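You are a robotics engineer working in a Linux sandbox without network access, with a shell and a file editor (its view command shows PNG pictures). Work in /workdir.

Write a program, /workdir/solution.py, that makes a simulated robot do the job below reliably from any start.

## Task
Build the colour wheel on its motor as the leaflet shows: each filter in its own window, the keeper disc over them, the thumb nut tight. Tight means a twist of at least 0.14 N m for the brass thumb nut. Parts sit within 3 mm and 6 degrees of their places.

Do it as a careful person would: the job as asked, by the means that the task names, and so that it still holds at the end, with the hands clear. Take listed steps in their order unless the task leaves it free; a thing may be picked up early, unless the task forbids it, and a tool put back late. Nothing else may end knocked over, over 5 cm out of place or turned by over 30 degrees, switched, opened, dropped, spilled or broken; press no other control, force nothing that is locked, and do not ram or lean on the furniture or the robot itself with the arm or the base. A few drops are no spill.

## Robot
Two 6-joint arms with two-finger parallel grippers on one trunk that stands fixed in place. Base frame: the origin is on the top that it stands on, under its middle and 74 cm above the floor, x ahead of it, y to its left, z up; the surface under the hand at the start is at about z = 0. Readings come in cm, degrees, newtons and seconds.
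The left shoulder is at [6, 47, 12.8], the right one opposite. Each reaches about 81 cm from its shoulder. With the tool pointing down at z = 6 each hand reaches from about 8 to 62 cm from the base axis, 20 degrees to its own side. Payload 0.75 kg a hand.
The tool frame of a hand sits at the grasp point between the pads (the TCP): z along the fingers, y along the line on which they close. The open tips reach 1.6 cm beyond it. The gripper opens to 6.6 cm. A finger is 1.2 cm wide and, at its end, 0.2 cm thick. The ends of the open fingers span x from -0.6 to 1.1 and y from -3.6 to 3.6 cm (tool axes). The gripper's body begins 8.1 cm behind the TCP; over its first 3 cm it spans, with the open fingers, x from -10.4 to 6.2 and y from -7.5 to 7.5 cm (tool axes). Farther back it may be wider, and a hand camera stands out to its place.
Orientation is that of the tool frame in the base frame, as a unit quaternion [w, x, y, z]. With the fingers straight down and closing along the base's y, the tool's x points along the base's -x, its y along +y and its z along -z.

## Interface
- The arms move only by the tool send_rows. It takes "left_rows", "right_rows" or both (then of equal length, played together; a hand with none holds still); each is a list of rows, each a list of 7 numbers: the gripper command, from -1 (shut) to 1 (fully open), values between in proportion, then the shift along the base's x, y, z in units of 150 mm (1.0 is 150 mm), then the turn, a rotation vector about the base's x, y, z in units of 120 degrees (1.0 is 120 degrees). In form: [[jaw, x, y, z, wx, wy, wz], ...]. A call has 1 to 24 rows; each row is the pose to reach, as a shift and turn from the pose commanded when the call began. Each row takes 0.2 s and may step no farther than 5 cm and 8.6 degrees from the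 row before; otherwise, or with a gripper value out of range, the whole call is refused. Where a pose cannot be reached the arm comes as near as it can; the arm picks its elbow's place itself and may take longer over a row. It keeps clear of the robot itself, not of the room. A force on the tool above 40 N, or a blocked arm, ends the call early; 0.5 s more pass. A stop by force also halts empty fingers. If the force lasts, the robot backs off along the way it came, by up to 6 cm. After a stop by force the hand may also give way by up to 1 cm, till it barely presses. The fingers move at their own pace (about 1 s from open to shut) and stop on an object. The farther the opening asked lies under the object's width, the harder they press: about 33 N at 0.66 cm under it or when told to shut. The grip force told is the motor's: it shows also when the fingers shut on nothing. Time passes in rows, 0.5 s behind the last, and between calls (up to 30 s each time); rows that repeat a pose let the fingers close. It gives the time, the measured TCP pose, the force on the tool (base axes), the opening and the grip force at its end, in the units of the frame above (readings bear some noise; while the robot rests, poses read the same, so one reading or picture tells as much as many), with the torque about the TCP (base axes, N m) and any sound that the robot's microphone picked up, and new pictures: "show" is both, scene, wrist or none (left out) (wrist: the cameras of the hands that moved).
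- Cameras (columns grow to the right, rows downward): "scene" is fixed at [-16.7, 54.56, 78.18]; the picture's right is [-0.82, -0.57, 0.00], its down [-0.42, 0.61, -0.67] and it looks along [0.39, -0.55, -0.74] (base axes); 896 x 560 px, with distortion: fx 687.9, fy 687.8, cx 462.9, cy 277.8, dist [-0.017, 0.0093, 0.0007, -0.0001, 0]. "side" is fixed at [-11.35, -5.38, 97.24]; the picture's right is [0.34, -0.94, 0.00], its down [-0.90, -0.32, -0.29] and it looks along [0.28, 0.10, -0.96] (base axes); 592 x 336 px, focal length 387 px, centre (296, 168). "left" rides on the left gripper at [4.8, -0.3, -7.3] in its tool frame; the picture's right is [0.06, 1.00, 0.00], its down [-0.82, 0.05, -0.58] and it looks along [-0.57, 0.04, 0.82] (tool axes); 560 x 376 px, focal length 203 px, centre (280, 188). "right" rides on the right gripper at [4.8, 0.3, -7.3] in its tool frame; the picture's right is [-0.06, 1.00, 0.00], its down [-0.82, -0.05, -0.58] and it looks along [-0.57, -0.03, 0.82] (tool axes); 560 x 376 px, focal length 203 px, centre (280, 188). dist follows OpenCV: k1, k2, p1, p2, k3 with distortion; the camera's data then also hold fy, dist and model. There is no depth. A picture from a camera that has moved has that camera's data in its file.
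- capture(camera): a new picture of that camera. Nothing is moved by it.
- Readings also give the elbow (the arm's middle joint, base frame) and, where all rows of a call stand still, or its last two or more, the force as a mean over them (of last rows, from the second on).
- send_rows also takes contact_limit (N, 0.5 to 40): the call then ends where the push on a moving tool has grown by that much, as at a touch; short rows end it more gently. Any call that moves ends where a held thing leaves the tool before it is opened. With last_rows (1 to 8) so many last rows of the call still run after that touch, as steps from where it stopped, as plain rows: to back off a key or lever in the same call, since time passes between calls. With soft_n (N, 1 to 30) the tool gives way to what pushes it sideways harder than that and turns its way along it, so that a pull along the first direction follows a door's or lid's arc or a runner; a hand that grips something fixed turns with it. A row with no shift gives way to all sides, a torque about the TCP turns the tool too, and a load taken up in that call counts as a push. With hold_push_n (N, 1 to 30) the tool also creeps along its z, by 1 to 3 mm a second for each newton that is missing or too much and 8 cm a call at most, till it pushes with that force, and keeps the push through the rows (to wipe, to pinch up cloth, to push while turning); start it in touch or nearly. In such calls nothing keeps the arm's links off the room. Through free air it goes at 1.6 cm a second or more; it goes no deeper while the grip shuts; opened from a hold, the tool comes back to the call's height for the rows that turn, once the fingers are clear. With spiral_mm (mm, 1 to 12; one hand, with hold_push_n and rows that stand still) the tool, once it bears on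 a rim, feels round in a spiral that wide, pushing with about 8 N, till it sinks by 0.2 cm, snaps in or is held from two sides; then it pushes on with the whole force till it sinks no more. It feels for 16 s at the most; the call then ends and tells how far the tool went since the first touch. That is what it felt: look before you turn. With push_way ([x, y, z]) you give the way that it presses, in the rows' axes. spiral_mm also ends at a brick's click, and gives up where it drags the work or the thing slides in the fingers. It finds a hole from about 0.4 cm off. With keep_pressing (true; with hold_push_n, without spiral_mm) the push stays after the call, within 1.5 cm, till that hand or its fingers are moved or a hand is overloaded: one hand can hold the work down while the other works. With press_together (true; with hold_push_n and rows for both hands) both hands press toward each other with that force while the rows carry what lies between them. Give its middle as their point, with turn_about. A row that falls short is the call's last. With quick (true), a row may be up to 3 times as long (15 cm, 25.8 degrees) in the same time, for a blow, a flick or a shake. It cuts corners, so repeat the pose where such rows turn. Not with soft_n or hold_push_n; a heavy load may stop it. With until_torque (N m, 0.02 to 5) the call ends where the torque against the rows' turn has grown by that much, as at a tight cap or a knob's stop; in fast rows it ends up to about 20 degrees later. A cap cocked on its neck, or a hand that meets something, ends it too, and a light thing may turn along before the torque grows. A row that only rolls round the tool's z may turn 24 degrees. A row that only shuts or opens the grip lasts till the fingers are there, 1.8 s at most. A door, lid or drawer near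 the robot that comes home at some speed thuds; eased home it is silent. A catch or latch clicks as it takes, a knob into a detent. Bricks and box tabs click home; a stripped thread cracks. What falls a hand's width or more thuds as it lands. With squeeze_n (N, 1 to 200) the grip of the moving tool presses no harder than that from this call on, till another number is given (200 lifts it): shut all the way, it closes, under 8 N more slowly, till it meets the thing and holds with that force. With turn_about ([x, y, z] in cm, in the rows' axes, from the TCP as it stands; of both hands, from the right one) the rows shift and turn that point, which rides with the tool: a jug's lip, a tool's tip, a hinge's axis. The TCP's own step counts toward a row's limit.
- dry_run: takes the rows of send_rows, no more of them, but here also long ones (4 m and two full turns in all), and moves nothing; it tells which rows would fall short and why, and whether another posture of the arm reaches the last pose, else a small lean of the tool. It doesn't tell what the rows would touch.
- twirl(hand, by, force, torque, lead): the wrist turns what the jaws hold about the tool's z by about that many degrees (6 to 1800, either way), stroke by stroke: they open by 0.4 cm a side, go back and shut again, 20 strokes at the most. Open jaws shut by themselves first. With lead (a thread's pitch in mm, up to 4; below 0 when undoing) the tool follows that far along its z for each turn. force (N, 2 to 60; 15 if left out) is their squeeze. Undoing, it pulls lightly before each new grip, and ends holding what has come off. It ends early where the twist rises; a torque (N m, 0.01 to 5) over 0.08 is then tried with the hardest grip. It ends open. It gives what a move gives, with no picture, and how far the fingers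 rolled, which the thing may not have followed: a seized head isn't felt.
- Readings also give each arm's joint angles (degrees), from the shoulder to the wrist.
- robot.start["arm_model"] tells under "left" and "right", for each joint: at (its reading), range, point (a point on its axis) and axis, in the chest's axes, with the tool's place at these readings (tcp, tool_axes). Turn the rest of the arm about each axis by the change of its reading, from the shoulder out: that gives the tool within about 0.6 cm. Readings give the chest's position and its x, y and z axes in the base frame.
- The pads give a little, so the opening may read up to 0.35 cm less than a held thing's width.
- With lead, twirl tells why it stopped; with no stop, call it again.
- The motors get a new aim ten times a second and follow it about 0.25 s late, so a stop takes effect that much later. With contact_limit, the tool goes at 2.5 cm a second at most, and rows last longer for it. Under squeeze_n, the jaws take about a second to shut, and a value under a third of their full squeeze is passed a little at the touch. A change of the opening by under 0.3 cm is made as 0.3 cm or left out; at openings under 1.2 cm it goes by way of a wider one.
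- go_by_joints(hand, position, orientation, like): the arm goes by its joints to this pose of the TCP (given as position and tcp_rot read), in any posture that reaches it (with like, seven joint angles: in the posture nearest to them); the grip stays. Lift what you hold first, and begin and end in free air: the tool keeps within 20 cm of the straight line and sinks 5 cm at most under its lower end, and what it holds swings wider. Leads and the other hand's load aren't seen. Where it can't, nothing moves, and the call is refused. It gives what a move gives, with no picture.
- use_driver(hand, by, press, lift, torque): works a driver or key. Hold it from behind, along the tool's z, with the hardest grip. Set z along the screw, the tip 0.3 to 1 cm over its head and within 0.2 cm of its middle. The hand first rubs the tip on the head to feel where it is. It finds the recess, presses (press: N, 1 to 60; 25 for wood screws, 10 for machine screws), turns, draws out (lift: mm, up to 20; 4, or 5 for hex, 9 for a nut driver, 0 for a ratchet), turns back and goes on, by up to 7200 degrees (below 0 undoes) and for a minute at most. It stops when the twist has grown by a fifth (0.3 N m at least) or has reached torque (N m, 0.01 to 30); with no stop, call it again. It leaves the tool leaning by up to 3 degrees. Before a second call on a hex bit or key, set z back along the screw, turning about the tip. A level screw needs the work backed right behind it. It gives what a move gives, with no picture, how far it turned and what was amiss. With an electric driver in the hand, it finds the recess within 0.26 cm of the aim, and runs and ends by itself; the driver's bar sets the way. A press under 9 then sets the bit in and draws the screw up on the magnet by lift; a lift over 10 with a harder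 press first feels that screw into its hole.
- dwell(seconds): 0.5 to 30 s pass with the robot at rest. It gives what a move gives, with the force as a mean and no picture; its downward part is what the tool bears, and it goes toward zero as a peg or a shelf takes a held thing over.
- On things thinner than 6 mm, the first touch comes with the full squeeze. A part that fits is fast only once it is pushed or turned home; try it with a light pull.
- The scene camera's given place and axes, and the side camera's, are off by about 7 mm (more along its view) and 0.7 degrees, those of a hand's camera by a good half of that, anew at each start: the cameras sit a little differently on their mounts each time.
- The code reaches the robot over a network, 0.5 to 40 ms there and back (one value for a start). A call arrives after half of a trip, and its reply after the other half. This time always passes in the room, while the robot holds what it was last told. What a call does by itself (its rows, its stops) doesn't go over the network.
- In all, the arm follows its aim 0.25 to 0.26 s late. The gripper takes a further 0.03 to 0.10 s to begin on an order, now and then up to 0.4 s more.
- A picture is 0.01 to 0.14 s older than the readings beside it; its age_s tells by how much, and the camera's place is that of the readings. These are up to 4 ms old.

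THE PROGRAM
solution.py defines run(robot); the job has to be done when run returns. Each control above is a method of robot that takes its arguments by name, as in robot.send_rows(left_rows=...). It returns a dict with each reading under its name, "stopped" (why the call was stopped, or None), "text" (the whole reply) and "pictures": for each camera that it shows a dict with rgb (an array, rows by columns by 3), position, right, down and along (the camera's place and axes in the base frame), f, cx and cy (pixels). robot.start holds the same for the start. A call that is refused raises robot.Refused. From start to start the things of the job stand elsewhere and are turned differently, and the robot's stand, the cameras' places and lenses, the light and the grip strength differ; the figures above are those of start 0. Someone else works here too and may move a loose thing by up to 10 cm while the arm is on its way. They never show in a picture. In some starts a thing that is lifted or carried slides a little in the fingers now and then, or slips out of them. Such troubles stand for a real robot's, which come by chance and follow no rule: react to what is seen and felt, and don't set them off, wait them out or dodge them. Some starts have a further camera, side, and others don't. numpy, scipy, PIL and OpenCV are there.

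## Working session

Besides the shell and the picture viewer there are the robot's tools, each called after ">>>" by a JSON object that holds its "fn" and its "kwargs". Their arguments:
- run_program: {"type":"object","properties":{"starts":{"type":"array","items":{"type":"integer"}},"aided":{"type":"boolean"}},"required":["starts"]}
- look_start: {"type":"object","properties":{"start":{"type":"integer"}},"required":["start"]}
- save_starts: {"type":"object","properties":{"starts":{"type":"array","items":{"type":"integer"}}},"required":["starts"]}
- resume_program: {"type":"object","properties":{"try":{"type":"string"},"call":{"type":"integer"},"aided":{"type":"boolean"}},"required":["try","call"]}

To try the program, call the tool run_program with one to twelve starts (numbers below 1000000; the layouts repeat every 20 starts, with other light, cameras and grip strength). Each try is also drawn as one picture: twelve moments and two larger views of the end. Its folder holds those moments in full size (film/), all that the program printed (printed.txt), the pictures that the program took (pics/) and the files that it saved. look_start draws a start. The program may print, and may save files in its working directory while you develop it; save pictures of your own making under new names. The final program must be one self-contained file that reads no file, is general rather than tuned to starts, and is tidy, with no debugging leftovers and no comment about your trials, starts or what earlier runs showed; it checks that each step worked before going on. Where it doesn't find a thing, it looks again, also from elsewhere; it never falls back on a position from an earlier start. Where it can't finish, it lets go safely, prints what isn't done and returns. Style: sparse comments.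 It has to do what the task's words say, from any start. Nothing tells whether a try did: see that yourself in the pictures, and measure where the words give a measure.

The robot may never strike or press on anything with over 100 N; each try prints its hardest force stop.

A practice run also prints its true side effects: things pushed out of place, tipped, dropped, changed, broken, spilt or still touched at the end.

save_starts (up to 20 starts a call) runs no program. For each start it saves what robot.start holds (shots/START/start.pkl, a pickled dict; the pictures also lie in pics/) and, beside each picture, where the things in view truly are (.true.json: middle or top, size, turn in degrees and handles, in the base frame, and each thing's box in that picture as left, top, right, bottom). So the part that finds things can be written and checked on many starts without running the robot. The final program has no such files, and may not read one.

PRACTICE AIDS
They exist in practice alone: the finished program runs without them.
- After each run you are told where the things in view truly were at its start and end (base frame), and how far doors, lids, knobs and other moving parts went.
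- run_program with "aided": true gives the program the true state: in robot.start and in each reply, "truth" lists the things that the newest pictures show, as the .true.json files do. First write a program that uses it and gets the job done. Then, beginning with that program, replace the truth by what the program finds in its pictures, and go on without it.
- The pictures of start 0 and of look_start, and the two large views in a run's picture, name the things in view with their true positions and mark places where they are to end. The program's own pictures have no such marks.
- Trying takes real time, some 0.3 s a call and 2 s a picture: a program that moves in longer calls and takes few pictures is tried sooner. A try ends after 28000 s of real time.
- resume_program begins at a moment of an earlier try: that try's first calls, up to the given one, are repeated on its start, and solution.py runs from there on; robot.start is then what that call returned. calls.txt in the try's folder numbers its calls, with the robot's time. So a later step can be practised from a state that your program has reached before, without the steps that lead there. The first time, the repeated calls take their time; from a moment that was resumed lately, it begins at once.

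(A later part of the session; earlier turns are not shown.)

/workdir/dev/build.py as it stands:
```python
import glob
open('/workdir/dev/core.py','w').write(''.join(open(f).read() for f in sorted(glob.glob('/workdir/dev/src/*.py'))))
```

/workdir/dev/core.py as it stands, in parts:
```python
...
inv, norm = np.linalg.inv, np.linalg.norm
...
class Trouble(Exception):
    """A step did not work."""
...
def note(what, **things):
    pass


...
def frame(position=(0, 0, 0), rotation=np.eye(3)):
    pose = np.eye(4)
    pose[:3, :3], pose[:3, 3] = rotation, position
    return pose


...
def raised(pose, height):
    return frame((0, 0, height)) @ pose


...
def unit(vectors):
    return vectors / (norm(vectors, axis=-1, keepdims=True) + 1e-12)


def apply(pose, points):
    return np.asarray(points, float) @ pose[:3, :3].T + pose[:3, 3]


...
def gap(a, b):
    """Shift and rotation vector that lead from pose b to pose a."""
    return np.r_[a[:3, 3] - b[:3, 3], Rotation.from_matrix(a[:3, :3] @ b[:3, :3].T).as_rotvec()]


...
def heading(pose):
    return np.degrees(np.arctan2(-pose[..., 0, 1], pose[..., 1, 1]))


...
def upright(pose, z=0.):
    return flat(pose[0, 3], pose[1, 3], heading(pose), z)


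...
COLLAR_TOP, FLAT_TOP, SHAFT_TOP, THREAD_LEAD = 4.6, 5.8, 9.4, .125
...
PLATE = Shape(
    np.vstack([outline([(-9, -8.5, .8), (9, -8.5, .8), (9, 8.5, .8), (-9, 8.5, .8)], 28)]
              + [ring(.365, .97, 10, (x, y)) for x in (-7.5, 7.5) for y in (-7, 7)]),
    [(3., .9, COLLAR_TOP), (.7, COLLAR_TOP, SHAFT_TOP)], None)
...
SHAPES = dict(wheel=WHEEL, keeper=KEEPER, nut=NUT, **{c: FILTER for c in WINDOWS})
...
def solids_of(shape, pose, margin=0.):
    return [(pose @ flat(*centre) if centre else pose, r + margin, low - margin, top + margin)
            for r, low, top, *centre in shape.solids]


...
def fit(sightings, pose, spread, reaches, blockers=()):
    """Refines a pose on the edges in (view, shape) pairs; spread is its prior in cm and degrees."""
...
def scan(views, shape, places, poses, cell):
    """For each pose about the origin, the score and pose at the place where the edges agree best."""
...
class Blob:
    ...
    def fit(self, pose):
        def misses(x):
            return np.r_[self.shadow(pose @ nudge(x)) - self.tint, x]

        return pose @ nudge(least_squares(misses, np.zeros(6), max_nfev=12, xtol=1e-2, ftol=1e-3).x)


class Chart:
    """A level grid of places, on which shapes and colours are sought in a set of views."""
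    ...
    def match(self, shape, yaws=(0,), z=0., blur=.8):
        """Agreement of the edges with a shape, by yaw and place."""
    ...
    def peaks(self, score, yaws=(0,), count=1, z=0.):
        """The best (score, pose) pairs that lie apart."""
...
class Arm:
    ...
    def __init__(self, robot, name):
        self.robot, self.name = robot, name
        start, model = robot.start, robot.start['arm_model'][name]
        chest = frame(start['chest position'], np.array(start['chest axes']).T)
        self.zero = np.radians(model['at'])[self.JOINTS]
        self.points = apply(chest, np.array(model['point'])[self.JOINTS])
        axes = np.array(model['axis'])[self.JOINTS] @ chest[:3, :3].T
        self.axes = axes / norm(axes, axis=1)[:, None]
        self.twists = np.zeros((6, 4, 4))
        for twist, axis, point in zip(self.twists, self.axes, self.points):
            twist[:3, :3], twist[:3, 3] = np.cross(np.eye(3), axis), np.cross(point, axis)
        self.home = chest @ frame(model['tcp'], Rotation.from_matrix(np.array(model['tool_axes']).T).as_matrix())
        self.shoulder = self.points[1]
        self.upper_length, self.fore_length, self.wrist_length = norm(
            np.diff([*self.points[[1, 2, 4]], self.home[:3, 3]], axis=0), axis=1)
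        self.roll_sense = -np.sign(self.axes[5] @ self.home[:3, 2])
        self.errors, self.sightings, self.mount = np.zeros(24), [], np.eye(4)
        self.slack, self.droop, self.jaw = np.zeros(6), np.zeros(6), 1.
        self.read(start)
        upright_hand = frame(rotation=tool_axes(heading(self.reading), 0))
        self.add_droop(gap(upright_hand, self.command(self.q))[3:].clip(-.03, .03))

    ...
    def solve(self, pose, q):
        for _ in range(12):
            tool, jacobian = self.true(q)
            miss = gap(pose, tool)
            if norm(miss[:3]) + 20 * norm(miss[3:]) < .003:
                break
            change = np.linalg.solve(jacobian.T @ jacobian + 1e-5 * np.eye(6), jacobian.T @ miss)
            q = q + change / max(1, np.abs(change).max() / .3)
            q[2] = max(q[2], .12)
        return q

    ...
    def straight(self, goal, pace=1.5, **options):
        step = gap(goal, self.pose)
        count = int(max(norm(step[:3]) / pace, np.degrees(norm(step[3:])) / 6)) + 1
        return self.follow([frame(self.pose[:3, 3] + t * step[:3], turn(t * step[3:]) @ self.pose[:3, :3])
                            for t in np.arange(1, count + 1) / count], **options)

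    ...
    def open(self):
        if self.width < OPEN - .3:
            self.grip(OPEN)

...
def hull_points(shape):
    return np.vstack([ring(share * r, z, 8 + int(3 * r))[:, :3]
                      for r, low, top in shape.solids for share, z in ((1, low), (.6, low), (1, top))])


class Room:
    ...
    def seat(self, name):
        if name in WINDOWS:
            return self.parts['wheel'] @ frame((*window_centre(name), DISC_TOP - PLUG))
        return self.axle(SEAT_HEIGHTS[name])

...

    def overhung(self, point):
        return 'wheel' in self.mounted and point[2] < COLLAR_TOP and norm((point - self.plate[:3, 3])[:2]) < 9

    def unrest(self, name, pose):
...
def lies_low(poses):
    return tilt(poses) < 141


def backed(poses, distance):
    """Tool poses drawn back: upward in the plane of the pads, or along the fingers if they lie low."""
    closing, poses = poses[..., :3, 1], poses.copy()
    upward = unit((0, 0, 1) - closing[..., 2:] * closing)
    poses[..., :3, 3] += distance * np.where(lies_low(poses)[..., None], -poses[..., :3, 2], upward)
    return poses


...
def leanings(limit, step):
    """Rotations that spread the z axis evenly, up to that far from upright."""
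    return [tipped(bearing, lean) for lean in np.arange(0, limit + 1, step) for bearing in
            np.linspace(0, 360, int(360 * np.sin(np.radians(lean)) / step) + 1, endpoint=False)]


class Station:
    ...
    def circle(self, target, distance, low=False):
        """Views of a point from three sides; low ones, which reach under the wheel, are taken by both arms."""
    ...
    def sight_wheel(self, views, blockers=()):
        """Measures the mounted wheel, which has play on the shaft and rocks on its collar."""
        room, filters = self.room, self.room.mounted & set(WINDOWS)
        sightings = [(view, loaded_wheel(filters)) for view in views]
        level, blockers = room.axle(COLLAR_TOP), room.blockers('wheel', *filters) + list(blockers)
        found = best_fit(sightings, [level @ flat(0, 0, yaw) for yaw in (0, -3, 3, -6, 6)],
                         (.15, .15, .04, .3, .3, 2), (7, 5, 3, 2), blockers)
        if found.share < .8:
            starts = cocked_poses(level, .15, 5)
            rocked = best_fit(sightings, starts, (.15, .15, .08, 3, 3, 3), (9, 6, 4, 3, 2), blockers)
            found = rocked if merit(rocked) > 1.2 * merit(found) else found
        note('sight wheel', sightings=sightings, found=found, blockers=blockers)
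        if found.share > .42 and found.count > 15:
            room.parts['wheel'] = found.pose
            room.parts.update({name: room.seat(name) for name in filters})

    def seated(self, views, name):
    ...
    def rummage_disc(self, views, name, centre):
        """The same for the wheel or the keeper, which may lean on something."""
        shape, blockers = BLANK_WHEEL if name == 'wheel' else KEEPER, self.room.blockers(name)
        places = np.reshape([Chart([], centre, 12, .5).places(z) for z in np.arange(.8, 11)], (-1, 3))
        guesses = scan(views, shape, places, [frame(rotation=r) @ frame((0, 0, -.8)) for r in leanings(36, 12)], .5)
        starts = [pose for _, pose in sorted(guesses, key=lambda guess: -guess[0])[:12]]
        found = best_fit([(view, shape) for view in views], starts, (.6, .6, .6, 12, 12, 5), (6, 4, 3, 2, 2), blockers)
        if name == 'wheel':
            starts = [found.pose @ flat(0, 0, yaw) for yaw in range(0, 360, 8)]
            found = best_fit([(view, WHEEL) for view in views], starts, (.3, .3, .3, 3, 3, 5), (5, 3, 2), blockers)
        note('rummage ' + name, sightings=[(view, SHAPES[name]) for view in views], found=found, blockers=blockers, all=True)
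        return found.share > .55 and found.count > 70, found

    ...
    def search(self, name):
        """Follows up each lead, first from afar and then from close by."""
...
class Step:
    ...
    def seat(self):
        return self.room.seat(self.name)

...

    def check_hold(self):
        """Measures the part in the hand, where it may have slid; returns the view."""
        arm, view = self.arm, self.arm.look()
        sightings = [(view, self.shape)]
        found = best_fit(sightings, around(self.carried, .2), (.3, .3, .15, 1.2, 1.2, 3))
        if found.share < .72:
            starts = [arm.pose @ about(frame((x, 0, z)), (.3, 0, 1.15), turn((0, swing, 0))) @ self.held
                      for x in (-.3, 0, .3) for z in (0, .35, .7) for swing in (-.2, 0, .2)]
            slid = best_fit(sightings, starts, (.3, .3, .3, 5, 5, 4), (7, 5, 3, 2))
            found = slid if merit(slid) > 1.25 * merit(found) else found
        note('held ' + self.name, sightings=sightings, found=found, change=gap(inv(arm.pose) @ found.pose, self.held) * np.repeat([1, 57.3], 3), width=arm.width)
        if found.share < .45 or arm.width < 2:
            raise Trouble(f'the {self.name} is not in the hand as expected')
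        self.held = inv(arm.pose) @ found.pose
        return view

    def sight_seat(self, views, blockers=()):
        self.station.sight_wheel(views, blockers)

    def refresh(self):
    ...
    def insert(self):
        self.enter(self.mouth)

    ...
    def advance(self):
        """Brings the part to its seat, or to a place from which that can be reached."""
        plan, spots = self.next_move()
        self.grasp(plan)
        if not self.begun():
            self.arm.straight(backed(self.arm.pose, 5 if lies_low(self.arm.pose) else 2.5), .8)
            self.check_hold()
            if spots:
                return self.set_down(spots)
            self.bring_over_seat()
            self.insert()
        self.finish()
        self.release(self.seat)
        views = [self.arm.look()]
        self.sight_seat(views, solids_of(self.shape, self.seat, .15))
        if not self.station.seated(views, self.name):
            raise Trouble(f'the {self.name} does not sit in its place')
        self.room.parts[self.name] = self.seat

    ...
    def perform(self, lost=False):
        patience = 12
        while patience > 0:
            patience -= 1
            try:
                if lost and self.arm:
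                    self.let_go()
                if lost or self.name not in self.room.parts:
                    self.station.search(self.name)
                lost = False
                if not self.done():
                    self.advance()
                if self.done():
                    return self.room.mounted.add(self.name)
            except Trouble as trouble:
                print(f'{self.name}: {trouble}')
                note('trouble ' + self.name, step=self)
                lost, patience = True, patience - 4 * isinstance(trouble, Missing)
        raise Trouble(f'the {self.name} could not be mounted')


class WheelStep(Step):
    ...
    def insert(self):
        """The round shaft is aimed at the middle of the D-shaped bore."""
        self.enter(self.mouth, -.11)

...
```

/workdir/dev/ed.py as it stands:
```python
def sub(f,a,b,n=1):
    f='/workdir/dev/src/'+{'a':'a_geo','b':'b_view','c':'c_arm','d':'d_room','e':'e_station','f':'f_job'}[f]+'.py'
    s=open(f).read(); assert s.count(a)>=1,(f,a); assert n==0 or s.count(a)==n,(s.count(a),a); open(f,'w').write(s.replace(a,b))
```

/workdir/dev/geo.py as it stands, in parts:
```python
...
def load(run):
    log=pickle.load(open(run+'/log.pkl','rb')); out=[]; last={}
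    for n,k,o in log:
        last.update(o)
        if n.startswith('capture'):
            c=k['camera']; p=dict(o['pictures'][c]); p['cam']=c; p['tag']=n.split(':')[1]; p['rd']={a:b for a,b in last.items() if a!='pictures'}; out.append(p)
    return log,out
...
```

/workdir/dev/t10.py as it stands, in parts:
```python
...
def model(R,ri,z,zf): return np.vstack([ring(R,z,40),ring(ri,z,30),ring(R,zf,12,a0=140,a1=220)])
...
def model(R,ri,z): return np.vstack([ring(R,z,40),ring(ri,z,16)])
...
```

>>> {"fn": "run_program", "kwargs": {"starts": [123,124,125], "aided": true}}

```text
start 123: the program ran to its end; ended at 1665 s after 919 calls; force stops 0; side effects: none; picture: runs/033_start123/film.png
truly, at the start (base frame, cm): filter wheel middle [3.0, 28.3, 1.0], turned -81.0 degrees; red filter middle [16.4, -26.7, 0.9], turned -36.0 degrees; green filter middle [25.6, -12.4, 0.9], turned 171.0 degrees; blue filter middle [31.5, -10.8, 0.9], turned 160.0 degrees; yellow filter middle [27.4, -23.1, 0.9], turned 24.0 degrees; purple filter middle [12.0, -18.1, 0.9], turned -27.0 degrees; orange filter middle [21.5, -20.1, 0.9], turned 124.0 degrees; teal filter middle [29.1, 10.3, 0.9], turned 157.0 degrees; pink filter middle [39.6, -32.3, 0.9], turned -130.0 degrees; keeper disc middle [25.2, 22.1, 0.7], turned 98.0 degrees; brass thumb nut middle [16.1, -32.3, 0.8], turned 119.0 degrees
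truly, at the end (base frame, cm): filter wheel middle [16.0, -0.2, 5.6], turned -92.0 degrees; red filter middle [11.6, -3.6, 5.6], turned -115.0 degrees; green filter middle [14.8, -5.7, 5.6], turned 76.0 degrees; blue filter middle [18.6, -5.2, 5.6], turned -143.0 degrees; yellow filter middle [21.2, -2.4, 5.6], turned 137.0 degrees; purple filter middle [21.4, 1.5, 5.6], turned 15.0 degrees; orange filter middle [19.0, 4.5, 5.6], turned 73.0 degrees; teal filter middle [15.3, 5.3, 5.6], turned -7.0 degrees; pink filter middle [11.9, 3.6, 5.6], turned -135.0 degrees; keeper disc middle [16.0, -0.3, 7.3], turned 61.0 degrees; brass thumb nut middle [16.0, -0.2, 8.7], turned 157.0 degrees
DROP wheel carry; wheel: dropped
   at 82 true [16.74  5.54  3.7 ] tilt 25
DROP yellow carry; yellow: dropped
   at 137 true [25.51 -9.42  1.8 ] tilt 129
yellow: the yellow is not where it was
   at 155 true [25.51 -9.42  1.8 ] tilt 129
yellow: the yellow is not where it was
   at 205 true [31.15  2.8   0.9 ] tilt 0
DROP blue carry; blue: dropped
   at 252 true [28.3  -8.41  0.9 ] tilt 0
green: the right arm falls short of its aim
   at 305 true [ 27.71 -10.31   0.9 ] tilt 0
DROP red tumble; red: dropped
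   at 363 true [ 17.98 -24.56   0.9 ] tilt 0
pink: the right arm falls short of its aim
   at 415 true [ 41.31 -31.45   5.7 ] tilt 45
DROP teal carry; teal: dropped
   at 477 true [25.4  14.88  0.9 ] tilt 180
DROP orange carry; orange: dropped
   at 555 true [ 21.32 -12.74   0.9 ] tilt 0
purple: the right arm falls short of its aim
   at 604 true [ 13.74 -16.08   7.  ] tilt 54
DROP keeper carry; keeper: dropped
   at 671 true [21.41 11.86  1.2 ] tilt 6
DROP nut carry; nut: dropped
   at 719 true [ 27.52 -10.91   0.8 ] tilt 0
   STOP 890 send_rows stopped in row 3 (right hand): the torque grew by the amount asked; the commanded pose is now the measured one
   STOP 901 send_rows stopped in row 4 (right hand): the torque grew by the amount asked; the commanded pose is now the measured one
The colour wheel is built and its nut is tight.
calls 920 cpu 308

start 124: the program ran to its end; ended at 1305 s after 775 calls; force stops 0; side effects: none; picture: runs/033_start124/film.png
truly, at the start (base frame, cm): filter wheel middle [23.3, 26.3, 1.0], turned -82.0 degrees; red filter middle [42.9, -13.1, 0.9], turned 91.0 degrees; green filter middle [20.8, -21.9, 0.9], turned -135.0 degrees; blue filter middle [26.5, -9.4, 0.9], turned 9.0 degrees; yellow filter middle [3.6, -11.3, 0.9], turned -176.0 degrees; purple filter middle [31.5, -10.1, 0.9], turned 0.0 degrees; orange filter middle [30.9, -24.6, 0.9], turned -68.0 degrees; teal filter middle [4.6, -27.3, 0.9], turned 158.0 degrees; pink filter middle [28.2, -16.9, 0.9], turned 127.0 degrees; keeper disc middle [39.7, 12.6, 0.7], turned 133.0 degrees; brass thumb nut middle [47.1, -18.0, 0.8], turned 17.0 degrees; motor plate middle [21.0, 5.0, 4.7], turned -90.0 degrees; colour wheel leaflet middle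 [58.2, 9.0, 13.3], turned -90.0 degrees
truly, at the end (base frame, cm): filter wheel middle [12.8, 8.6, 6.4], turned -128.0 degrees; red filter middle [3.3, -10.2, 0.9], turned -132.0 degrees; green filter middle [6.6, 4.3, 2.3], turned 112.0 degrees; blue filter middle [12.1, 3.1, 6.9], turned -42.0 degrees; yellow filter middle [15.8, 3.9, 6.3], turned 180.0 degrees; purple filter middle [18.1, 6.8, 5.7], turned 16.0 degrees; orange filter middle [18.0, 10.7, 5.4], turned -124.0 degrees; teal filter middle [15.4, 13.6, 5.7], turned 74.0 degrees; pink filter middle [11.7, 14.1, 6.3], turned 68.0 degrees; keeper disc middle [21.5, 5.0, 1.5], turned 124.0 degrees; brass thumb nut middle [47.1, -18.0, 0.8], turned 17.0 degrees; motor plate middle [12.7, 8.5, 4.7], turned -75.0 degrees; colour wheel leaflet middle [58.2, 9.0, 13.3], turned -90.0 degrees
DROP wheel carry; wheel: dropped
   at 80 true [22.37 21.57  1.  ] tilt 0
DROP yellow carry; yellow: dropped
   at 136 true [18.86 -8.01  0.9 ] tilt 180
DROP blue carry; blue: dropped
   at 232 true [25.84 -9.66  0.9 ] tilt 0
blue: the blue is not where it was
   at 250 true [20.75 -8.92  0.9 ] tilt 0
DROP green carry; green: dropped
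   at 295 true [19.66 -6.92  0.9 ] tilt 0
DROP red carry; red: dropped
   at 349 true [34.85 -9.43  0.9 ] tilt 0
DROP pink carry; pink: dropped
   at 428 true [19.03  2.29  6.7 ] tilt 49
DROP teal carry; teal: dropped
   at 483 true [28.49 -3.58  1.7 ] tilt 0
DROP orange carry; orange: dropped
   at 535 true [ 29.94 -23.39   0.9 ] tilt 0
DROP purple carry; purple: dropped
   at 585 true [ 29.93 -11.59   0.9 ] tilt 0
DROP keeper carry; keeper: dropped
   at 657 true [31.48  8.8   1.3 ] tilt 7
keeper: the left arm falls short of its aim
   at 751 true [28.1  -1.04  1.5 ] tilt 0
keeper: the left arm falls short of its aim
   at 753 true [28.1  -1.04  1.5 ] tilt 0
keeper: the left arm falls short of its aim
   at 755 true [28.1  -1.04  1.5 ] tilt 0
keeper: the left arm falls short of its aim
   at 757 true [28.1  -1.04  1.5 ] tilt 0
keeper: the left arm falls short of its aim
   at 759 true [28.1  -1.04  1.5 ] tilt 0
keeper: the left arm falls short of its aim
   at 761 true [28.1  -1.04  1.5 ] tilt 0
keeper: the left arm falls short of its aim
   at 763 true [28.1  -1.04  1.5 ] tilt 0
keeper: the left arm falls short of its aim
   at 765 true [28.1  -1.04  1.5 ] tilt 0
keeper: the left arm falls short of its aim
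   at 767 true [28.1  -1.04  1.5 ] tilt 0
keeper: the left arm falls short of its aim
   at 769 true [28.1  -1.04  1.5 ] tilt 0
keeper: the left arm falls short of its aim
   at 771 true [28.1  -1.04  1.5 ] tilt 0
Not finished: the keeper could not be mounted. Not mounted: keeper, nut.
calls 776 cpu 268

start 125: the program ran to its end; ended at 1493 s after 793 calls; force stops 0; side effects: none; picture: runs/033_start125/film.png
truly, at the start (base frame, cm): filter wheel middle [27.8, 32.4, 1.0], turned 140.0 degrees; red filter middle [15.2, -33.6, 0.9], turned -45.0 degrees; green filter middle [23.4, -20.1, 0.9], turned 11.0 degrees; blue filter middle [31.3, -15.0, 0.9], turned 135.0 degrees; yellow filter middle [1.0, -21.6, 0.9], turned -121.0 degrees; purple filter middle [12.3, -22.9, 0.9], turned 101.0 degrees; orange filter middle [33.9, 17.8, 0.9], turned -126.0 degrees; teal filter middle [23.7, -15.0, 0.9], turned -87.0 degrees; pink filter middle [28.6, -25.2, 0.9], turned -173.0 degrees; keeper disc middle [36.8, 6.5, 0.7], turned 73.0 degrees; brass thumb nut middle [38.9, -18.8, 0.8], turned 6.0 degrees; motor plate middle [21.0, 5.0, 4.7], turned -90.0 degrees; colour wheel leaflet middle [54.0, 12.3, 13.3], turned -90.0 degrees
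truly, at the end (base frame, cm): filter wheel middle [21.0, 5.0, 5.6], turned -88.0 degrees; red filter middle [16.8, 1.3, 5.6], turned -98.0 degrees; green filter middle [20.2, -0.5, 5.6], turned -22.0 degrees; blue filter middle [23.9, 0.3, 5.6], turned -44.0 degrees; yellow filter middle [26.3, 3.2, 5.6], turned 170.0 degrees; purple filter middle [26.1, 7.0, 5.6], turned 147.0 degrees; orange filter middle [23.7, 9.9, 5.6], turned -104.0 degrees; teal filter middle [19.9, 10.5, 5.6], turned -73.0 degrees; pink filter middle [16.6, 8.5, 5.6], turned -106.0 degrees; keeper disc middle [29.7, 5.9, 4.2], turned 73.0 degrees; brass thumb nut middle [38.9, -18.8, 0.8], turned 6.0 degrees; motor plate middle [21.0, 5.0, 4.7], turned -90.0 degrees; colour wheel leaflet middle [54.0, 12.3, 13.3], turned -90.0 degrees
   STOP 81 send_rows stopped in row 6 (left hand): the held thing left the tool; the commanded pose is now the measured one
wheel: stopped in row 6 (left hand): the held thing left the tool; the commanded pose is now the measured one
   at 81 true [26.56 30.84  1.  ] tilt 0
yellow: the yellow is not where it was
   at 125 true [  7.63 -19.37   0.9 ] tilt 0
DROP yellow carry; yellow: dropped
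   at 152 true [17.88 -9.91  0.9 ] tilt 0
DROP blue carry; blue: dropped
   at 202 true [26.56 -5.76  0.9 ] tilt 180
DROP green carry; green: dropped
   at 304 true [ 21.98 -10.19   0.9 ] tilt 0
DROP red carry; red: dropped
   at 355 true [ 15.2  -31.53   0.9 ] tilt 0
pink: the right arm falls short of its aim
   at 414 true [ 30.05 -22.85   0.9 ] tilt 0
pink: the right arm falls short of its aim
   at 416 true [ 30.05 -22.85   0.9 ] tilt 0
pink: the right arm falls short of its aim
   at 418 true [ 30.05 -22.85   0.9 ] tilt 0
teal: the right arm falls short of its aim
   at 480 true [ 24.3  -13.38   5.5 ] tilt 28
orange: the left arm falls short of its aim
   at 543 true [35.94 16.79  0.9 ] tilt 0
DROP purple carry; purple: dropped
   at 611 true [19.25 -5.3   0.9 ] tilt 0
DROP keeper carry; keeper: dropped
   at 677 true [29.49  6.85  4.2 ] tilt 67
keeper: the keeper is not to be seen
   at 717 true [29.49  6.85  4.2 ] tilt 67
keeper: the keeper is not to be seen
   at 750 true [29.49  6.85  4.2 ] tilt 67
keeper: the keeper is not to be seen
   at 790 true [29.49  6.85  4.2 ] tilt 67
Not finished: the keeper could not be mounted. Not mounted: keeper, nut.
calls 794 cpu 303
```

```bash
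cd /workdir; awk -F'[][]' '$2>=645' runs/033_start124/notes.txt | cut -c1-230 | head -40
```

```text
[646] sight wheel: share 0.78 n 506 at [20.55  4.7   5.5 ] yaw 0.4 tilt 0.1  TRUE [20.55  4.68  5.6 ] yaw 1 tilt 0
[646] cocked: ratio=0.99 tilt=2.9
[646] check yellow: share 0.73 n 188 at [25.8   2.8   5.65] yaw 0.4 tilt 3.0 off=[-0.   -0.06  0.05] TRUE [25.73  2.84  5.6 ] yaw -50 tilt 0
[646] cocked: ratio=1.01 tilt=2.04
[646] check blue: share 0.73 n 183 at [23.31 -0.13  5.57] yaw 0.4 tilt 2.0 off=[-0.11  0.   -0.02] TRUE [23.31 -0.14  5.6 ] yaw 98 tilt 0
[646] cocked: ratio=0.95 tilt=1.53
[646] check green: share 0.73 n 183 at [19.61 -0.81  5.62] yaw 0.4 tilt 1.5 off=[0.02 0.   0.04] TRUE [19.61 -0.82  5.6 ] yaw -65 tilt 0
[646] cocked: ratio=1.05 tilt=2.6
[646] check red: share 0.76 n 195 at [16.32  1.05  5.62] yaw 0.4 tilt 2.7 off=[ 0.04 -0.06  0.04] TRUE [16.32  1.11  5.6 ] yaw 148 tilt 0
[646] cocked: ratio=1.02 tilt=2.51
[646] check pink: share 0.67 n 219 at [16.22  8.25  5.74] yaw 0.4 tilt 2.3 off=[-0.01 -0.05  0.17] TRUE [16.27  8.21  5.6 ] yaw -160 tilt 0
[646] cocked: ratio=0.98 tilt=1.93
[646] check teal: share 0.72 n 232 at [19.53 10.2   5.73] yaw 0.4 tilt 1.3 off=[ 0.02 -0.02  0.15] TRUE [19.49 10.19  5.6 ] yaw -147 tilt 0
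[646] cocked: ratio=0.97 tilt=4.96
[646] check orange: share 0.68 n 220 at [23.31  9.59  5.78] yaw 0.4 tilt 3.4 off=[ 0.04 -0.01  0.19] TRUE [23.28  9.56  5.6 ] yaw 8 tilt 0
[646] cocked: ratio=1.01 tilt=2.52
[646] check purple: share 0.80 n 202 at [25.85  6.64  5.53] yaw 0.4 tilt 2.1 off=[ 0.05 -0.05 -0.07] TRUE [25.86  6.74  5.6 ] yaw 146 tilt 0
[646] plan keeper: cost=0.57 yaw=285.0 lean=0.0 arm=left spots=0.0
[648] locate keeper: share 0.74 n 80 at [39.23 12.17  0.82] yaw -0.0 tilt 0.0  TRUE [39.3  12.14  0.7 ] yaw -137 tilt 0
[650] locate keeper: share 0.70 n 66 at [39.26 12.15  0.78] yaw -0.0 tilt 0.4  TRUE [39.3  12.14  0.7 ] yaw -137 tilt 0
[652] grasp: miss=[-0.13 -0.06 -0.05 -0.11  0.12 -0.14]
[655] held keeper: share 0.74 n 63 at [39.16 12.19  3.21] yaw 0.1 tilt 0.3 change=[ 0.09 -0.01 -0.04  0.02  0.    0.  ] width=2.52 TRUE [39.2  12.14  3.  ] yaw -140 tilt 0
[657] trouble keeper:  TRUE [31.48  8.8   1.3 ] yaw -131 tilt 7
[666] sight wheel: share 0.73 n 449 at [20.53  4.72  5.57] yaw 0.5 tilt 0.1  TRUE [20.55  4.68  5.6 ] yaw 1 tilt 0
[666] rummage keeper: share 0.70 n 196 at [31.44  8.83  1.39] yaw 0.0 tilt 7.3  TRUE [31.48  8.8   1.3 ] yaw -131 tilt 7
[673] sight wheel: share 0.68 n 657 at [20.49  4.73  5.58] yaw 0.4 tilt 0.4  TRUE [20.55  4.68  5.6 ] yaw 1 tilt 0
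[673] rummage keeper: share 0.71 n 418 at [31.41  8.85  1.39] yaw -0.7 tilt 7.1  TRUE [31.48  8.8   1.3 ] yaw -131 tilt 7
[673] plan keeper: cost=0.88 yaw=352.5 lean=0.0 arm=left spots=0.0
[675] locate keeper: share 0.85 n 87 at [31.38  8.83  1.34] yaw -0.7 tilt 6.5  TRUE [31.48  8.8   1.3 ] yaw -131 tilt 7
[677] locate keeper: share 0.81 n 73 at [31.39  8.83  1.35] yaw -0.8 tilt 6.8  TRUE [31.48  8.8   1.3 ] yaw -131 tilt 7
[680] grasp: miss=[ 0.02 -0.04  0.08 -0.36 -0.03  0.04]
[683] held keeper: share 0.78 n 69 at [31.34  8.89  3.84] yaw -0.9 tilt 7.5 change=[ 0.03 -0.01  0.01  0.14  0.56  0.  ] width=2.65 TRUE [31.38  8.9   3.7 ] yaw -131 tilt 8
[685] held keeper: share 0.45 n 38 at [25.15  6.12 12.6 ] yaw -34.1 tilt 12.9 change=[ 0.09  0.08 -0.06 -6.17 -7.38  0.04] width=2.52 TRUE [28.16  6.02 12.8 ] yaw -155 tilt 32
[685] sight wheel: share 0.23 n 17 at [20.63  4.54  5.58] yaw 4.7 tilt 0.2  TRUE [19.85  4.68  9.2 ] yaw -6 tilt 34
[695] above: miss=[ 0.02  0.02 -0.28] turn=[-0.29  0.89  0.49]
[696] below: miss=[ 0.01  0.15 -0.32]
[698] held keeper: share 0.45 n 38 at [20.66  5.06 10.32] yaw -33.9 tilt 2.0 change=[-0.24  0.04  0.06 -1.21 -2.29  0.09] width=2.52 TRUE [28.64  0.03 10.  ] yaw -163 tilt 21
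[698] sight wheel: share 0.14 n 12 at [20.54  4.59  5.84] yaw 1.5 tilt 7.1  TRUE [20.33  4.62  7.4 ] yaw -45 tilt 18
[709] above: miss=[ 0.09 -0.07  0.65] turn=[-0.21 -0.44  0.01]
[710] below: miss=[-0.2  -0.23 -0.06]
```

View /workdir/runs/033_start124/film.png

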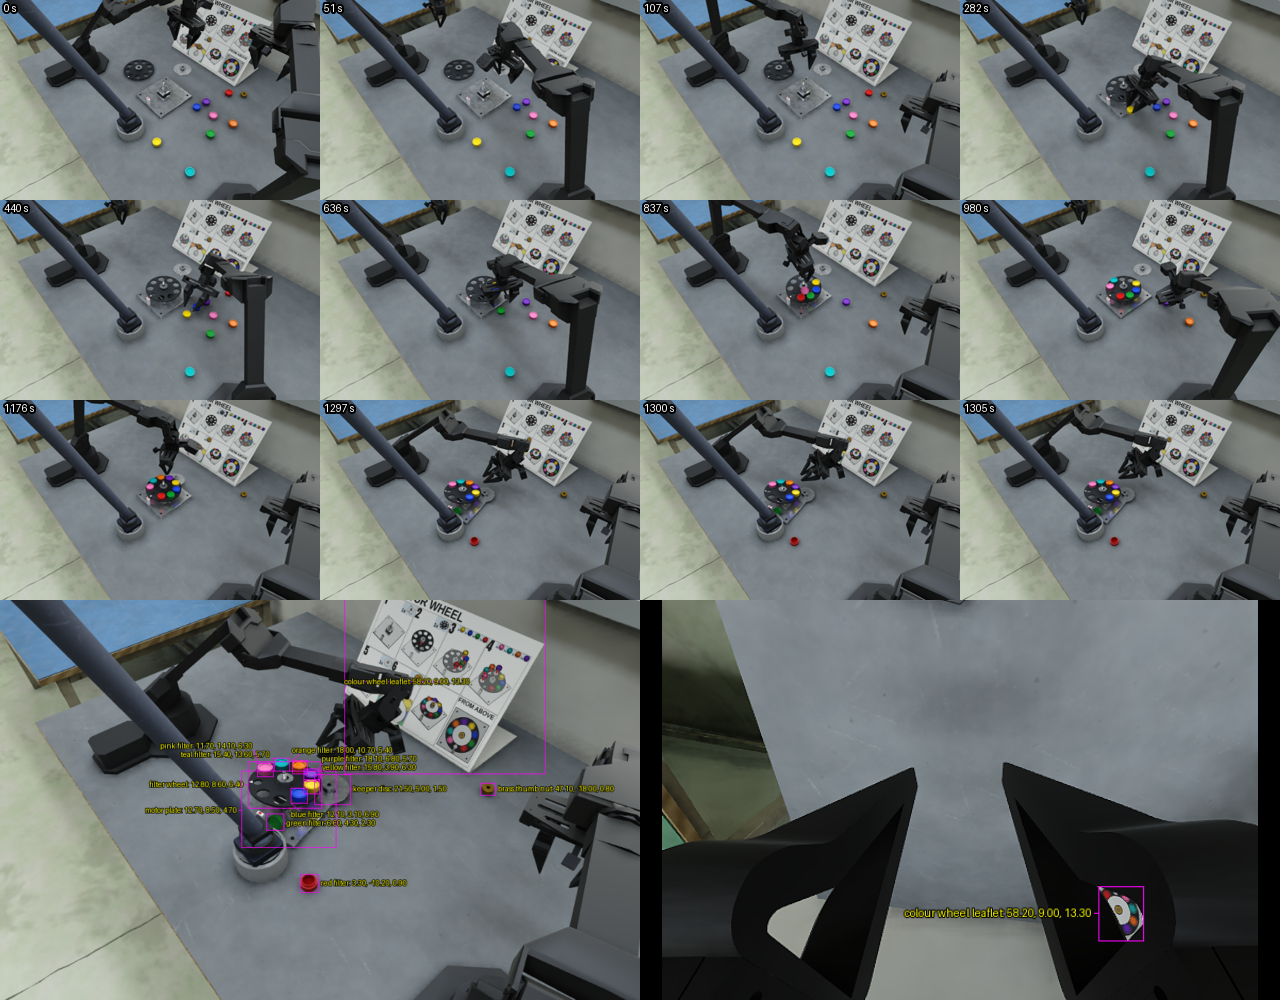

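```bash
cd /workdir; cat > dev/t40.py <<'E'
import sys; sys.path.insert(0,'/workdir/dev')
from dbg import *
log=pickle.load(open(f'/workdir/runs/{sys.argv[1]}/log.pkl','rb'))
if len(sys.argv)>4: print(log[0][2]['arm_model']['left']['range'])
for k in range(int(sys.argv[2]),int(sys.argv[3])+1):
    n,kw,o=log[k]
    if n!='send_rows': continue
    h='left' if 'left_rows' in kw else 'right'; r=np.array(kw[h+'_rows'])
    print(k,h[0],len(r),'jaw %.1f'%r[-1,0],'d',r[-1,1:4]*15,'r',(r[-1,4:]*120).round(),o[h+'_position'],'q',o[h+'_joint angles'],'F',o[h+'_contact_force'],'w',o[h+'_width'],[l[:200] for l in o['text'].splitlines() if not l.startswith(('left','right','chest','time','stops'))])
E
python dev/t40.py 033_start124 744 757 1; python dev/t40.py 033_start125 411 424
```

```text
[[-175.0, 175.0], [-104.0, 70.0], [0.0, 0.0], [2.0, 178.0], [-175.0, 175.0], [-105.0, 126.0], [-175.0, 175.0]]
744 l 1 jaw -1.0 d [ 0.01 -0.05 -0.05] r [-0. -0.  0.] [20.91, 4.23, 9.46] q [61.5, 49.8, 0.0, 47.4, 24.8, 119.8, 30.9] F [11.5, -19.7, -2.0] w 2.5 []
745 l 1 jaw -1.0 d [0.02 0.07 0.14] r [-0.  0.  0.] [20.92, 4.24, 9.48] q [61.5, 49.8, 0.0, 47.5, 24.8, 119.7, 30.9] F [7.1, -12.6, -4.7] w 2.5 []
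746 l 1 jaw -1.0 d [0.09 0.03 0.01] r [-0. -0.  0.] [21.07, 4.34, 9.5] q [61.2, 49.7, 0.0, 47.7, 25.0, 119.7, 30.9] F [11.6, -19.8, -2.3] w 2.5 []
747 l 4 jaw -1.0 d [-0.09  0.03  1.2 ] r [-1. -1. -0.] [21.06, 4.39, 9.84] q [61.2, 48.6, 0.0, 48.7, 25.0, 118.9, 31.1] F [10.6, -19.5, -10.3] w 2.5 []
748 l 9 jaw -1.0 d [ 0.03 -0.21 -3.6 ] r [5. 0. 0.] [21.09, 4.31, 8.48] q [61.5, 51.8, 0.0, 46.1, 24.4, 120.8, 32.6] F [-8.7, 16.0, -0.9] w 2.5 []
749 l 1 jaw -1.0 d [0.05 0.11 1.48] r [-1. -0.  0.] [21.06, 4.36, 8.72] q [61.5, 51.4, 0.0, 46.4, 24.4, 120.7, 32.5] F [11.3, -19.2, -2.3] w 2.5 []
750 l 2 jaw 0.1 d [0. 0. 0.] r [0. 0. 0.] [21.02, 4.35, 8.74] q [61.5, 51.1, 0.0, 46.7, 24.4, 120.5, 32.4] F [2.7, -5.1, -3.3] w 3.51 []
751 l 5 jaw 0.1 d [ 2.05 -0.85  1.75] r [ 0. -0. -1.] [22.16, 3.5, 10.54] q [60.9, 52.8, 0.0, 39.1, 25.2, 123.8, 33.7] F [-14.5, 21.7, -6.2] w 3.51 []
753 l 6 jaw 0.1 d [1.14 3.24 4.58] r [ 9.  6. -7.] [22.17, 3.5, 10.52] q [60.9, 52.9, 0.0, 39.1, 25.2, 123.9, 33.5] F [-0.9, -2.9, -1.9] w 3.51 []
755 l 6 jaw 0.1 d [1.14 3.27 4.52] r [ 9.  6. -7.] [22.09, 3.67, 10.31] q [60.9, 52.9, 0.0, 39.7, 25.1, 123.9, 33.3] F [1.7, -6.8, -3.6] w 3.51 []
757 l 7 jaw 0.1 d [1.27 3.54 1.18] r [17. 10. -7.] [21.91, 4.02, 9.87] q [60.9, 52.9, 0.0, 41.0, 25.2, 124.0, 32.7] F [5.6, -14.1, -5.0] w 3.51 []
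412 r 11 jaw -1.0 d [-0.44 -0.44  2.68] r [ 32. -32.   0.] [28.5, -25.03, 8.35] q [44.0, -18.9, 0.0, 158.2, -2.3, -12.4, 1.9] F [4.3, 6.0, -1.7] w 3.02 []
413 r 2 jaw 0.5 d [0. 0. 0.] r [ 0. -0.  0.] [28.48, -25.04, 8.34] q [43.6, -18.9, 0.0, 158.2, -5.1, -12.4, 4.4] F [1.5, 0.4, 0.2] w 4.83 []
414 r 5 jaw 0.5 d [-0.24 -0.03  4.94] r [-1.  1.  1.] [28.32, -25.02, 11.09] q [43.9, -25.6, 0.0, 155.5, -19.7, -2.9, 19.6] F [1.8, -1.5, -5.8] w 4.83 []
416 r 5 jaw 0.5 d [ 0.11 -0.02  2.48] r [-0. -0.  0.] [28.45, -24.72, 12.21] q [44.5, -27.0, 0.0, 154.3, -26.9, -1.1, 26.2] F [3.1, -0.7, -4.6] w 4.83 []
418 r 5 jaw 0.5 d [0.39 0.15 2.96] r [ 1. -1. -0.] [28.76, -24.46, 15.2] q [44.1, -31.0, 0.0, 150.8, 9.8, 5.5, -11.0] F [0.7, 2.1, -6.3] w 4.83 []
420 r 5 jaw 0.5 d [0.18 0.23 2.98] r [ 1. -1.  0.] [29.07, -24.2, 18.2] q [43.5, -33.9, 0.0, 147.0, 10.5, 10.7, -12.3] F [0.9, 2.2, -4.8] w 4.83 []
421 r 12 jaw 0.5 d [  1.67  13.92 -12.36] r [-39.  29.  11.] [30.86, -10.48, 6.23] q [56.1, 17.1, 0.0, 100.1, -1.0, 54.1, -1.9] F [-4.8, -6.9, -0.7] w 4.83 []
422 r 6 jaw 0.5 d [-0.87  0.04 -2.73] r [-0.  2.  1.] [30.17, -10.24, 3.96] q [56.6, 19.3, 0.0, 101.5, 0.3, 51.4, -3.6] F [1.0, 0.6, 3.6] w 4.83 []
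423 r 6 jaw 0.5 d [-0.12 -0.14 -1.27] r [-0.  1. -0.] [29.78, -10.23, 2.7] q [56.5, 20.4, 0.0, 102.6, 1.8, 49.7, -4.8] F [-1.6, -1.5, 2.0] w 4.83 []
424 r 1 jaw 0.5 d [-0.05  0.45  0.91] r [ 1. -0.  0.] [29.72, -10.22, 2.7] q [56.5, 20.4, 0.0, 102.6, 2.1, 49.8, -4.9] F [1.0, 1.2, -1.9] w 4.83 []
```

```bash
cd /workdir; cat > dev/t41.py <<'E'
import re,glob,numpy as np
from collections import defaultdict
D=defaultdict(list)
for f in sorted(glob.glob('runs/028_*/notes.txt')+glob.glob('runs/032_*/notes.txt')+glob.glob('runs/026_*/notes.txt')):
    prev=''
    for l in open(f):
        m=re.match(r'\[(\d+)\] (.*?): share ([\d.]+) n (\d+)',l)
        if not m: continue
        k=m.group(2); k=re.sub('red|green|blue|yellow|purple|orange|teal|pink','filter',k)
        key=k+(' <'+prev if k.startswith('sight') else '')
        D[key].append((float(m.group(3)),int(m.group(4)))); prev=k
for k,v in sorted(D.items()):
    v=np.array(v); print(f'{k:32s}',len(v),'share',np.percentile(v[:,0],[0,1,5,50]).round(2),'n',np.percentile(v[:,1],[0,1,50]).round())
E
python dev/t41.py
```

```text
check filter                     384 share [0.66 0.69 0.75 0.89] n [ 63.  69. 135.]
check keeper                     25 share [0.31 0.41 0.72 0.81] n [22. 29. 63.]
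check nut                        23 share [0.64 0.65 0.67 0.73] n [47. 48. 61.]
check wheel                      24 share [0.68 0.68 0.69 0.8 ] n [134. 135. 160.]
find plate                       25 share [0.81 0.82 0.85 0.95] n [ 90.  90. 136.]
fingers                          48 share [0.81 0.84 0.92 1.  ] n [113. 118. 140.]
held filter                      760 share [0.58 0.64 0.71 0.82] n [60. 70. 87.]
held keeper                      49 share [0.64 0.66 0.69 0.77] n [53. 56. 65.]
held nut                         66 share [0.6  0.64 0.68 0.86] n [49. 50. 68.]
held wheel                       74 share [0.7  0.73 0.76 0.84] n [129. 133. 159.]
locate filter                    404 share [0.   0.72 0.81 0.91] n [ 0. 77. 99.]
locate keeper                    51 share [0.03 0.42 0.8  0.87] n [ 3. 34. 87.]
locate nut                       87 share [0.52 0.55 0.58 0.81] n [43. 46. 69.]
locate wheel                     48 share [0.86 0.86 0.87 0.9 ] n [169. 172. 210.]
plate                            460 share [0.38 0.73 0.82 0.95] n [ 18.  58. 112.]
rummage filter                   8 share [0.72 0.72 0.73 0.76] n [242. 243. 255.]
rummage keeper                   2 share [0.71 0.71 0.72 0.77] n [222. 222. 228.]
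rummage nut                      5 share [0.59 0.59 0.59 0.66] n [152. 153. 237.]
sight keeper <held nut           25 share [0.63 0.64 0.66 0.81] n [32. 33. 44.]
sight keeper <locate nut         1 share [0.97 0.97 0.97 0.97] n [56. 56. 56.]
sight keeper <turned nut         22 share [0.68 0.7  0.76 0.9 ] n [38. 39. 52.]
sight wheel <check filter        25 share [0.71 0.72 0.78 0.88] n [482. 490. 553.]
sight wheel <check keeper        1 share [0.63 0.63 0.63 0.63] n [408. 408. 408.]
sight wheel <held filter         560 share [0.53 0.67 0.71 0.83] n [40. 46. 85.]
sight wheel <held keeper         25 share [0.73 0.74 0.76 0.83] n [26. 28. 49.]
sight wheel <held nut            1 share [0.85 0.85 0.85 0.85] n [373. 373. 373.]
sight wheel <locate filter       1 share [0.71 0.71 0.71 0.71] n [414. 414. 414.]
sight wheel <locate keeper       1 share [0.79 0.79 0.79 0.79] n [80. 80. 80.]
sight wheel <rummage nut         2 share [0.85 0.85 0.85 0.87] n [705. 705. 726.]
sight wheel <sight wheel         217 share [0.63 0.69 0.73 0.84] n [ 56.  67. 109.]
sight wheel <turned nut          2 share [0.84 0.84 0.84 0.86] n [402. 402. 410.]
turned nut                       194 share [0.46 0.59 0.69 0.79] n [39. 50. 66.]
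```

```bash
cd /workdir/dev; cat > /tmp/e1.py <<'E'
import sys; sys.path.insert(0,'/workdir/dev')
from ed import sub
sub('c','''        self.points = apply(chest''','''        self.limits = np.radians(np.array(model['range'])[self.JOINTS] + (5, -5)).T
        self.points = apply(chest''')
sub('c','''            q = q + change / max(1, np.abs(change).max() / .3)
            q[2] = max(q[2], .12)
''','''            q = np.clip(q + change / max(1, np.abs(change).max() / .3), *self.limits)
''')
sub('e','''        if found.share > .42 and found.count > 15:
            room.parts['wheel'] = found.pose
            room.parts.update({name: room.seat(name) for name in filters})
''','''        seen = found.share > .42 and found.count > 15
        if seen:
            room.parts['wheel'] = found.pose
            room.parts.update({name: room.seat(name) for name in filters})
        return seen

    def follow_plate(self):
        """Looks whether the plate has been shifted, and with it all that is mounted."""
        room = self.room
        views, blockers = self.circle(room.plate[:3, 3], 30), room.blockers()
        chart, yaws = Chart(views, room.plate[:2, 3], 12, .3), heading(room.plate) + np.arange(-39, 40, 3)
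        for _, guess in chart.peaks(chart.match(PLATE, yaws, blur=1.2), yaws, 3) if views else ():
            mounted = [solid for name in room.mounted for solid in
                       solids_of(SHAPES[name], guess @ inv(room.plate) @ room.parts[name], .1)]
            found = fit([(view, PLATE) for view in views], guess, (1, 1, .1, .3, .3, 3), (6, 4, 3, 2, 2), mounted)
            note('follow plate', sightings=[(view, PLATE) for view in views], found=found, blockers=mounted, off=gap(found.pose, room.plate))
            if found.share > .6 and found.count > 100:
                if norm(gap(found.pose, room.plate)[:2]) > .25:
                    shift, room.plate = upright(found.pose) @ inv(room.plate), upright(found.pose)
                    room.parts.update({name: shift @ room.parts[name] for name in room.mounted})
                return
''')
sub('e','views, blockers = self.circle(room.plate[:3, 3], 30), room.blockers()','views = self.circle(room.plate[:3, 3], 30)')
sub('e','''        guesses = scan(views, shape, places, [frame(rotation=r) @ frame((0, 0, -.8)) for r in leanings(36, 12)], .5)
''','''        poses = [frame(rotation=r) @ frame((0, 0, -.8)) for r in leanings(36 if name == 'wheel' else 72, 12)]
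        guesses = scan(views, shape, places, poses, .5)
''')
sub('f','''        self.station.sight_wheel(views, blockers)
''','''        if not self.station.sight_wheel(views, blockers):
            raise Trouble('the wheel is not where it was')
''')
sub('f','''            self.arm.straight(backed(self.arm.pose, 5 if lies_low(self.arm.pose) else 2.5), .8)
''','''            self.lift()
''')
sub('f','''    def check_hold(self):''','''    def lift(self):
        """Raises the part; one that reaches under the wheel is drawn out first."""
        arm, hull = self.arm, apply(self.carried, hull_points(self.shape))
        outward = (hull - self.room.plate[:3, 3]) * (1, 1, 0)
        under = self.room.overhung(hull)
        if under.any():
            arm.straight(raised(arm.pose, np.clip(COLLAR_TOP - .8 - hull[under, 2].max(), .3, 2)), .5)
            arm.straight(frame(unit(outward.mean(0)) * (9.5 - norm(outward, axis=1).min())) @ arm.pose, .8)
        arm.straight(raised(arm.pose, 2.5), .8)

    def check_hold(self):''')
sub('d','''    def overhung(self, point):
        return 'wheel' in self.mounted and point[2] < COLLAR_TOP and norm((point - self.plate[:3, 3])[:2]) < 9
''','''    def overhung(self, points):
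        offset = points - self.plate[:3, 3]
        return ('wheel' in self.mounted) & (offset[..., 2] < COLLAR_TOP - .5) & (norm(offset[..., :2], axis=-1) < 9)
''')
sub('f','''                if lost or self.name not in self.room.parts:
                    self.station.search(self.name)
''','''                if lost:
                    self.station.follow_plate()
                if lost or self.name not in self.room.parts:
                    self.station.search(self.name)
''')
E
python /tmp/e1.py && python build.py; ls ../runs/033_start124/job* ../runs/033_start125/job* | tr '\n' ' ' | sed 's/..\/runs\/033_start//g'
```

```text
124/job.pkl 124/job122.pkl 124/job136.pkl 124/job153.pkl 124/job184.pkl 124/job201.pkl 124/job221.pkl 124/job232.pkl 124/job248.pkl 124/job250.pkl 124/job265.pkl 124/job283.pkl 124/job295.pkl 124/job311.pkl 124/job337.pkl 124/job349.pkl 124/job365.pkl 124/job413.pkl 124/job428.pkl 124/job447.pkl 124/job469.pkl 124/job483.pkl 124/job500.pkl 124/job523.pkl 124/job535.pkl 124/job551.pkl 124/job574.pkl 124/job585.pkl 124/job604.pkl 124/job646.pkl 124/job657.pkl 124/job673.pkl 124/job70.pkl 124/job751.pkl 124/job753.pkl 124/job755.pkl 124/job757.pkl 124/job759.pkl 124/job761.pkl 124/job763.pkl 124/job765.pkl 124/job767.pkl 124/job769.pkl 124/job771.pkl 124/job80.pkl 124/job96.pkl 125/job.pkl 125/job122.pkl 125/job125.pkl 125/job140.pkl 125/job152.pkl 125/job168.pkl 125/job191.pkl 125/job202.pkl 125/job218.pkl 125/job249.pkl 125/job266.pkl 125/job292.pkl 125/job304.pkl 125/job320.pkl 125/job343.pkl 125/job355.pkl 125/job377.pkl 125/job402.pkl 125/job414.pkl 125/job416.pkl 125/job418.pkl 125/job440.pkl 125/job469.pkl 125/job480.pkl 125/job502.pkl 125/job529.pkl 125/job543.pkl 125/job581.pkl 125/job598.pkl 125/job611.pkl 125/job627.pkl 125/job661.pkl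 125/job677.pkl 125/job71.pkl 125/job717.pkl 125/job750.pkl 125/job790.pkl 125/job81.pkl 125/job97.pkl 
```

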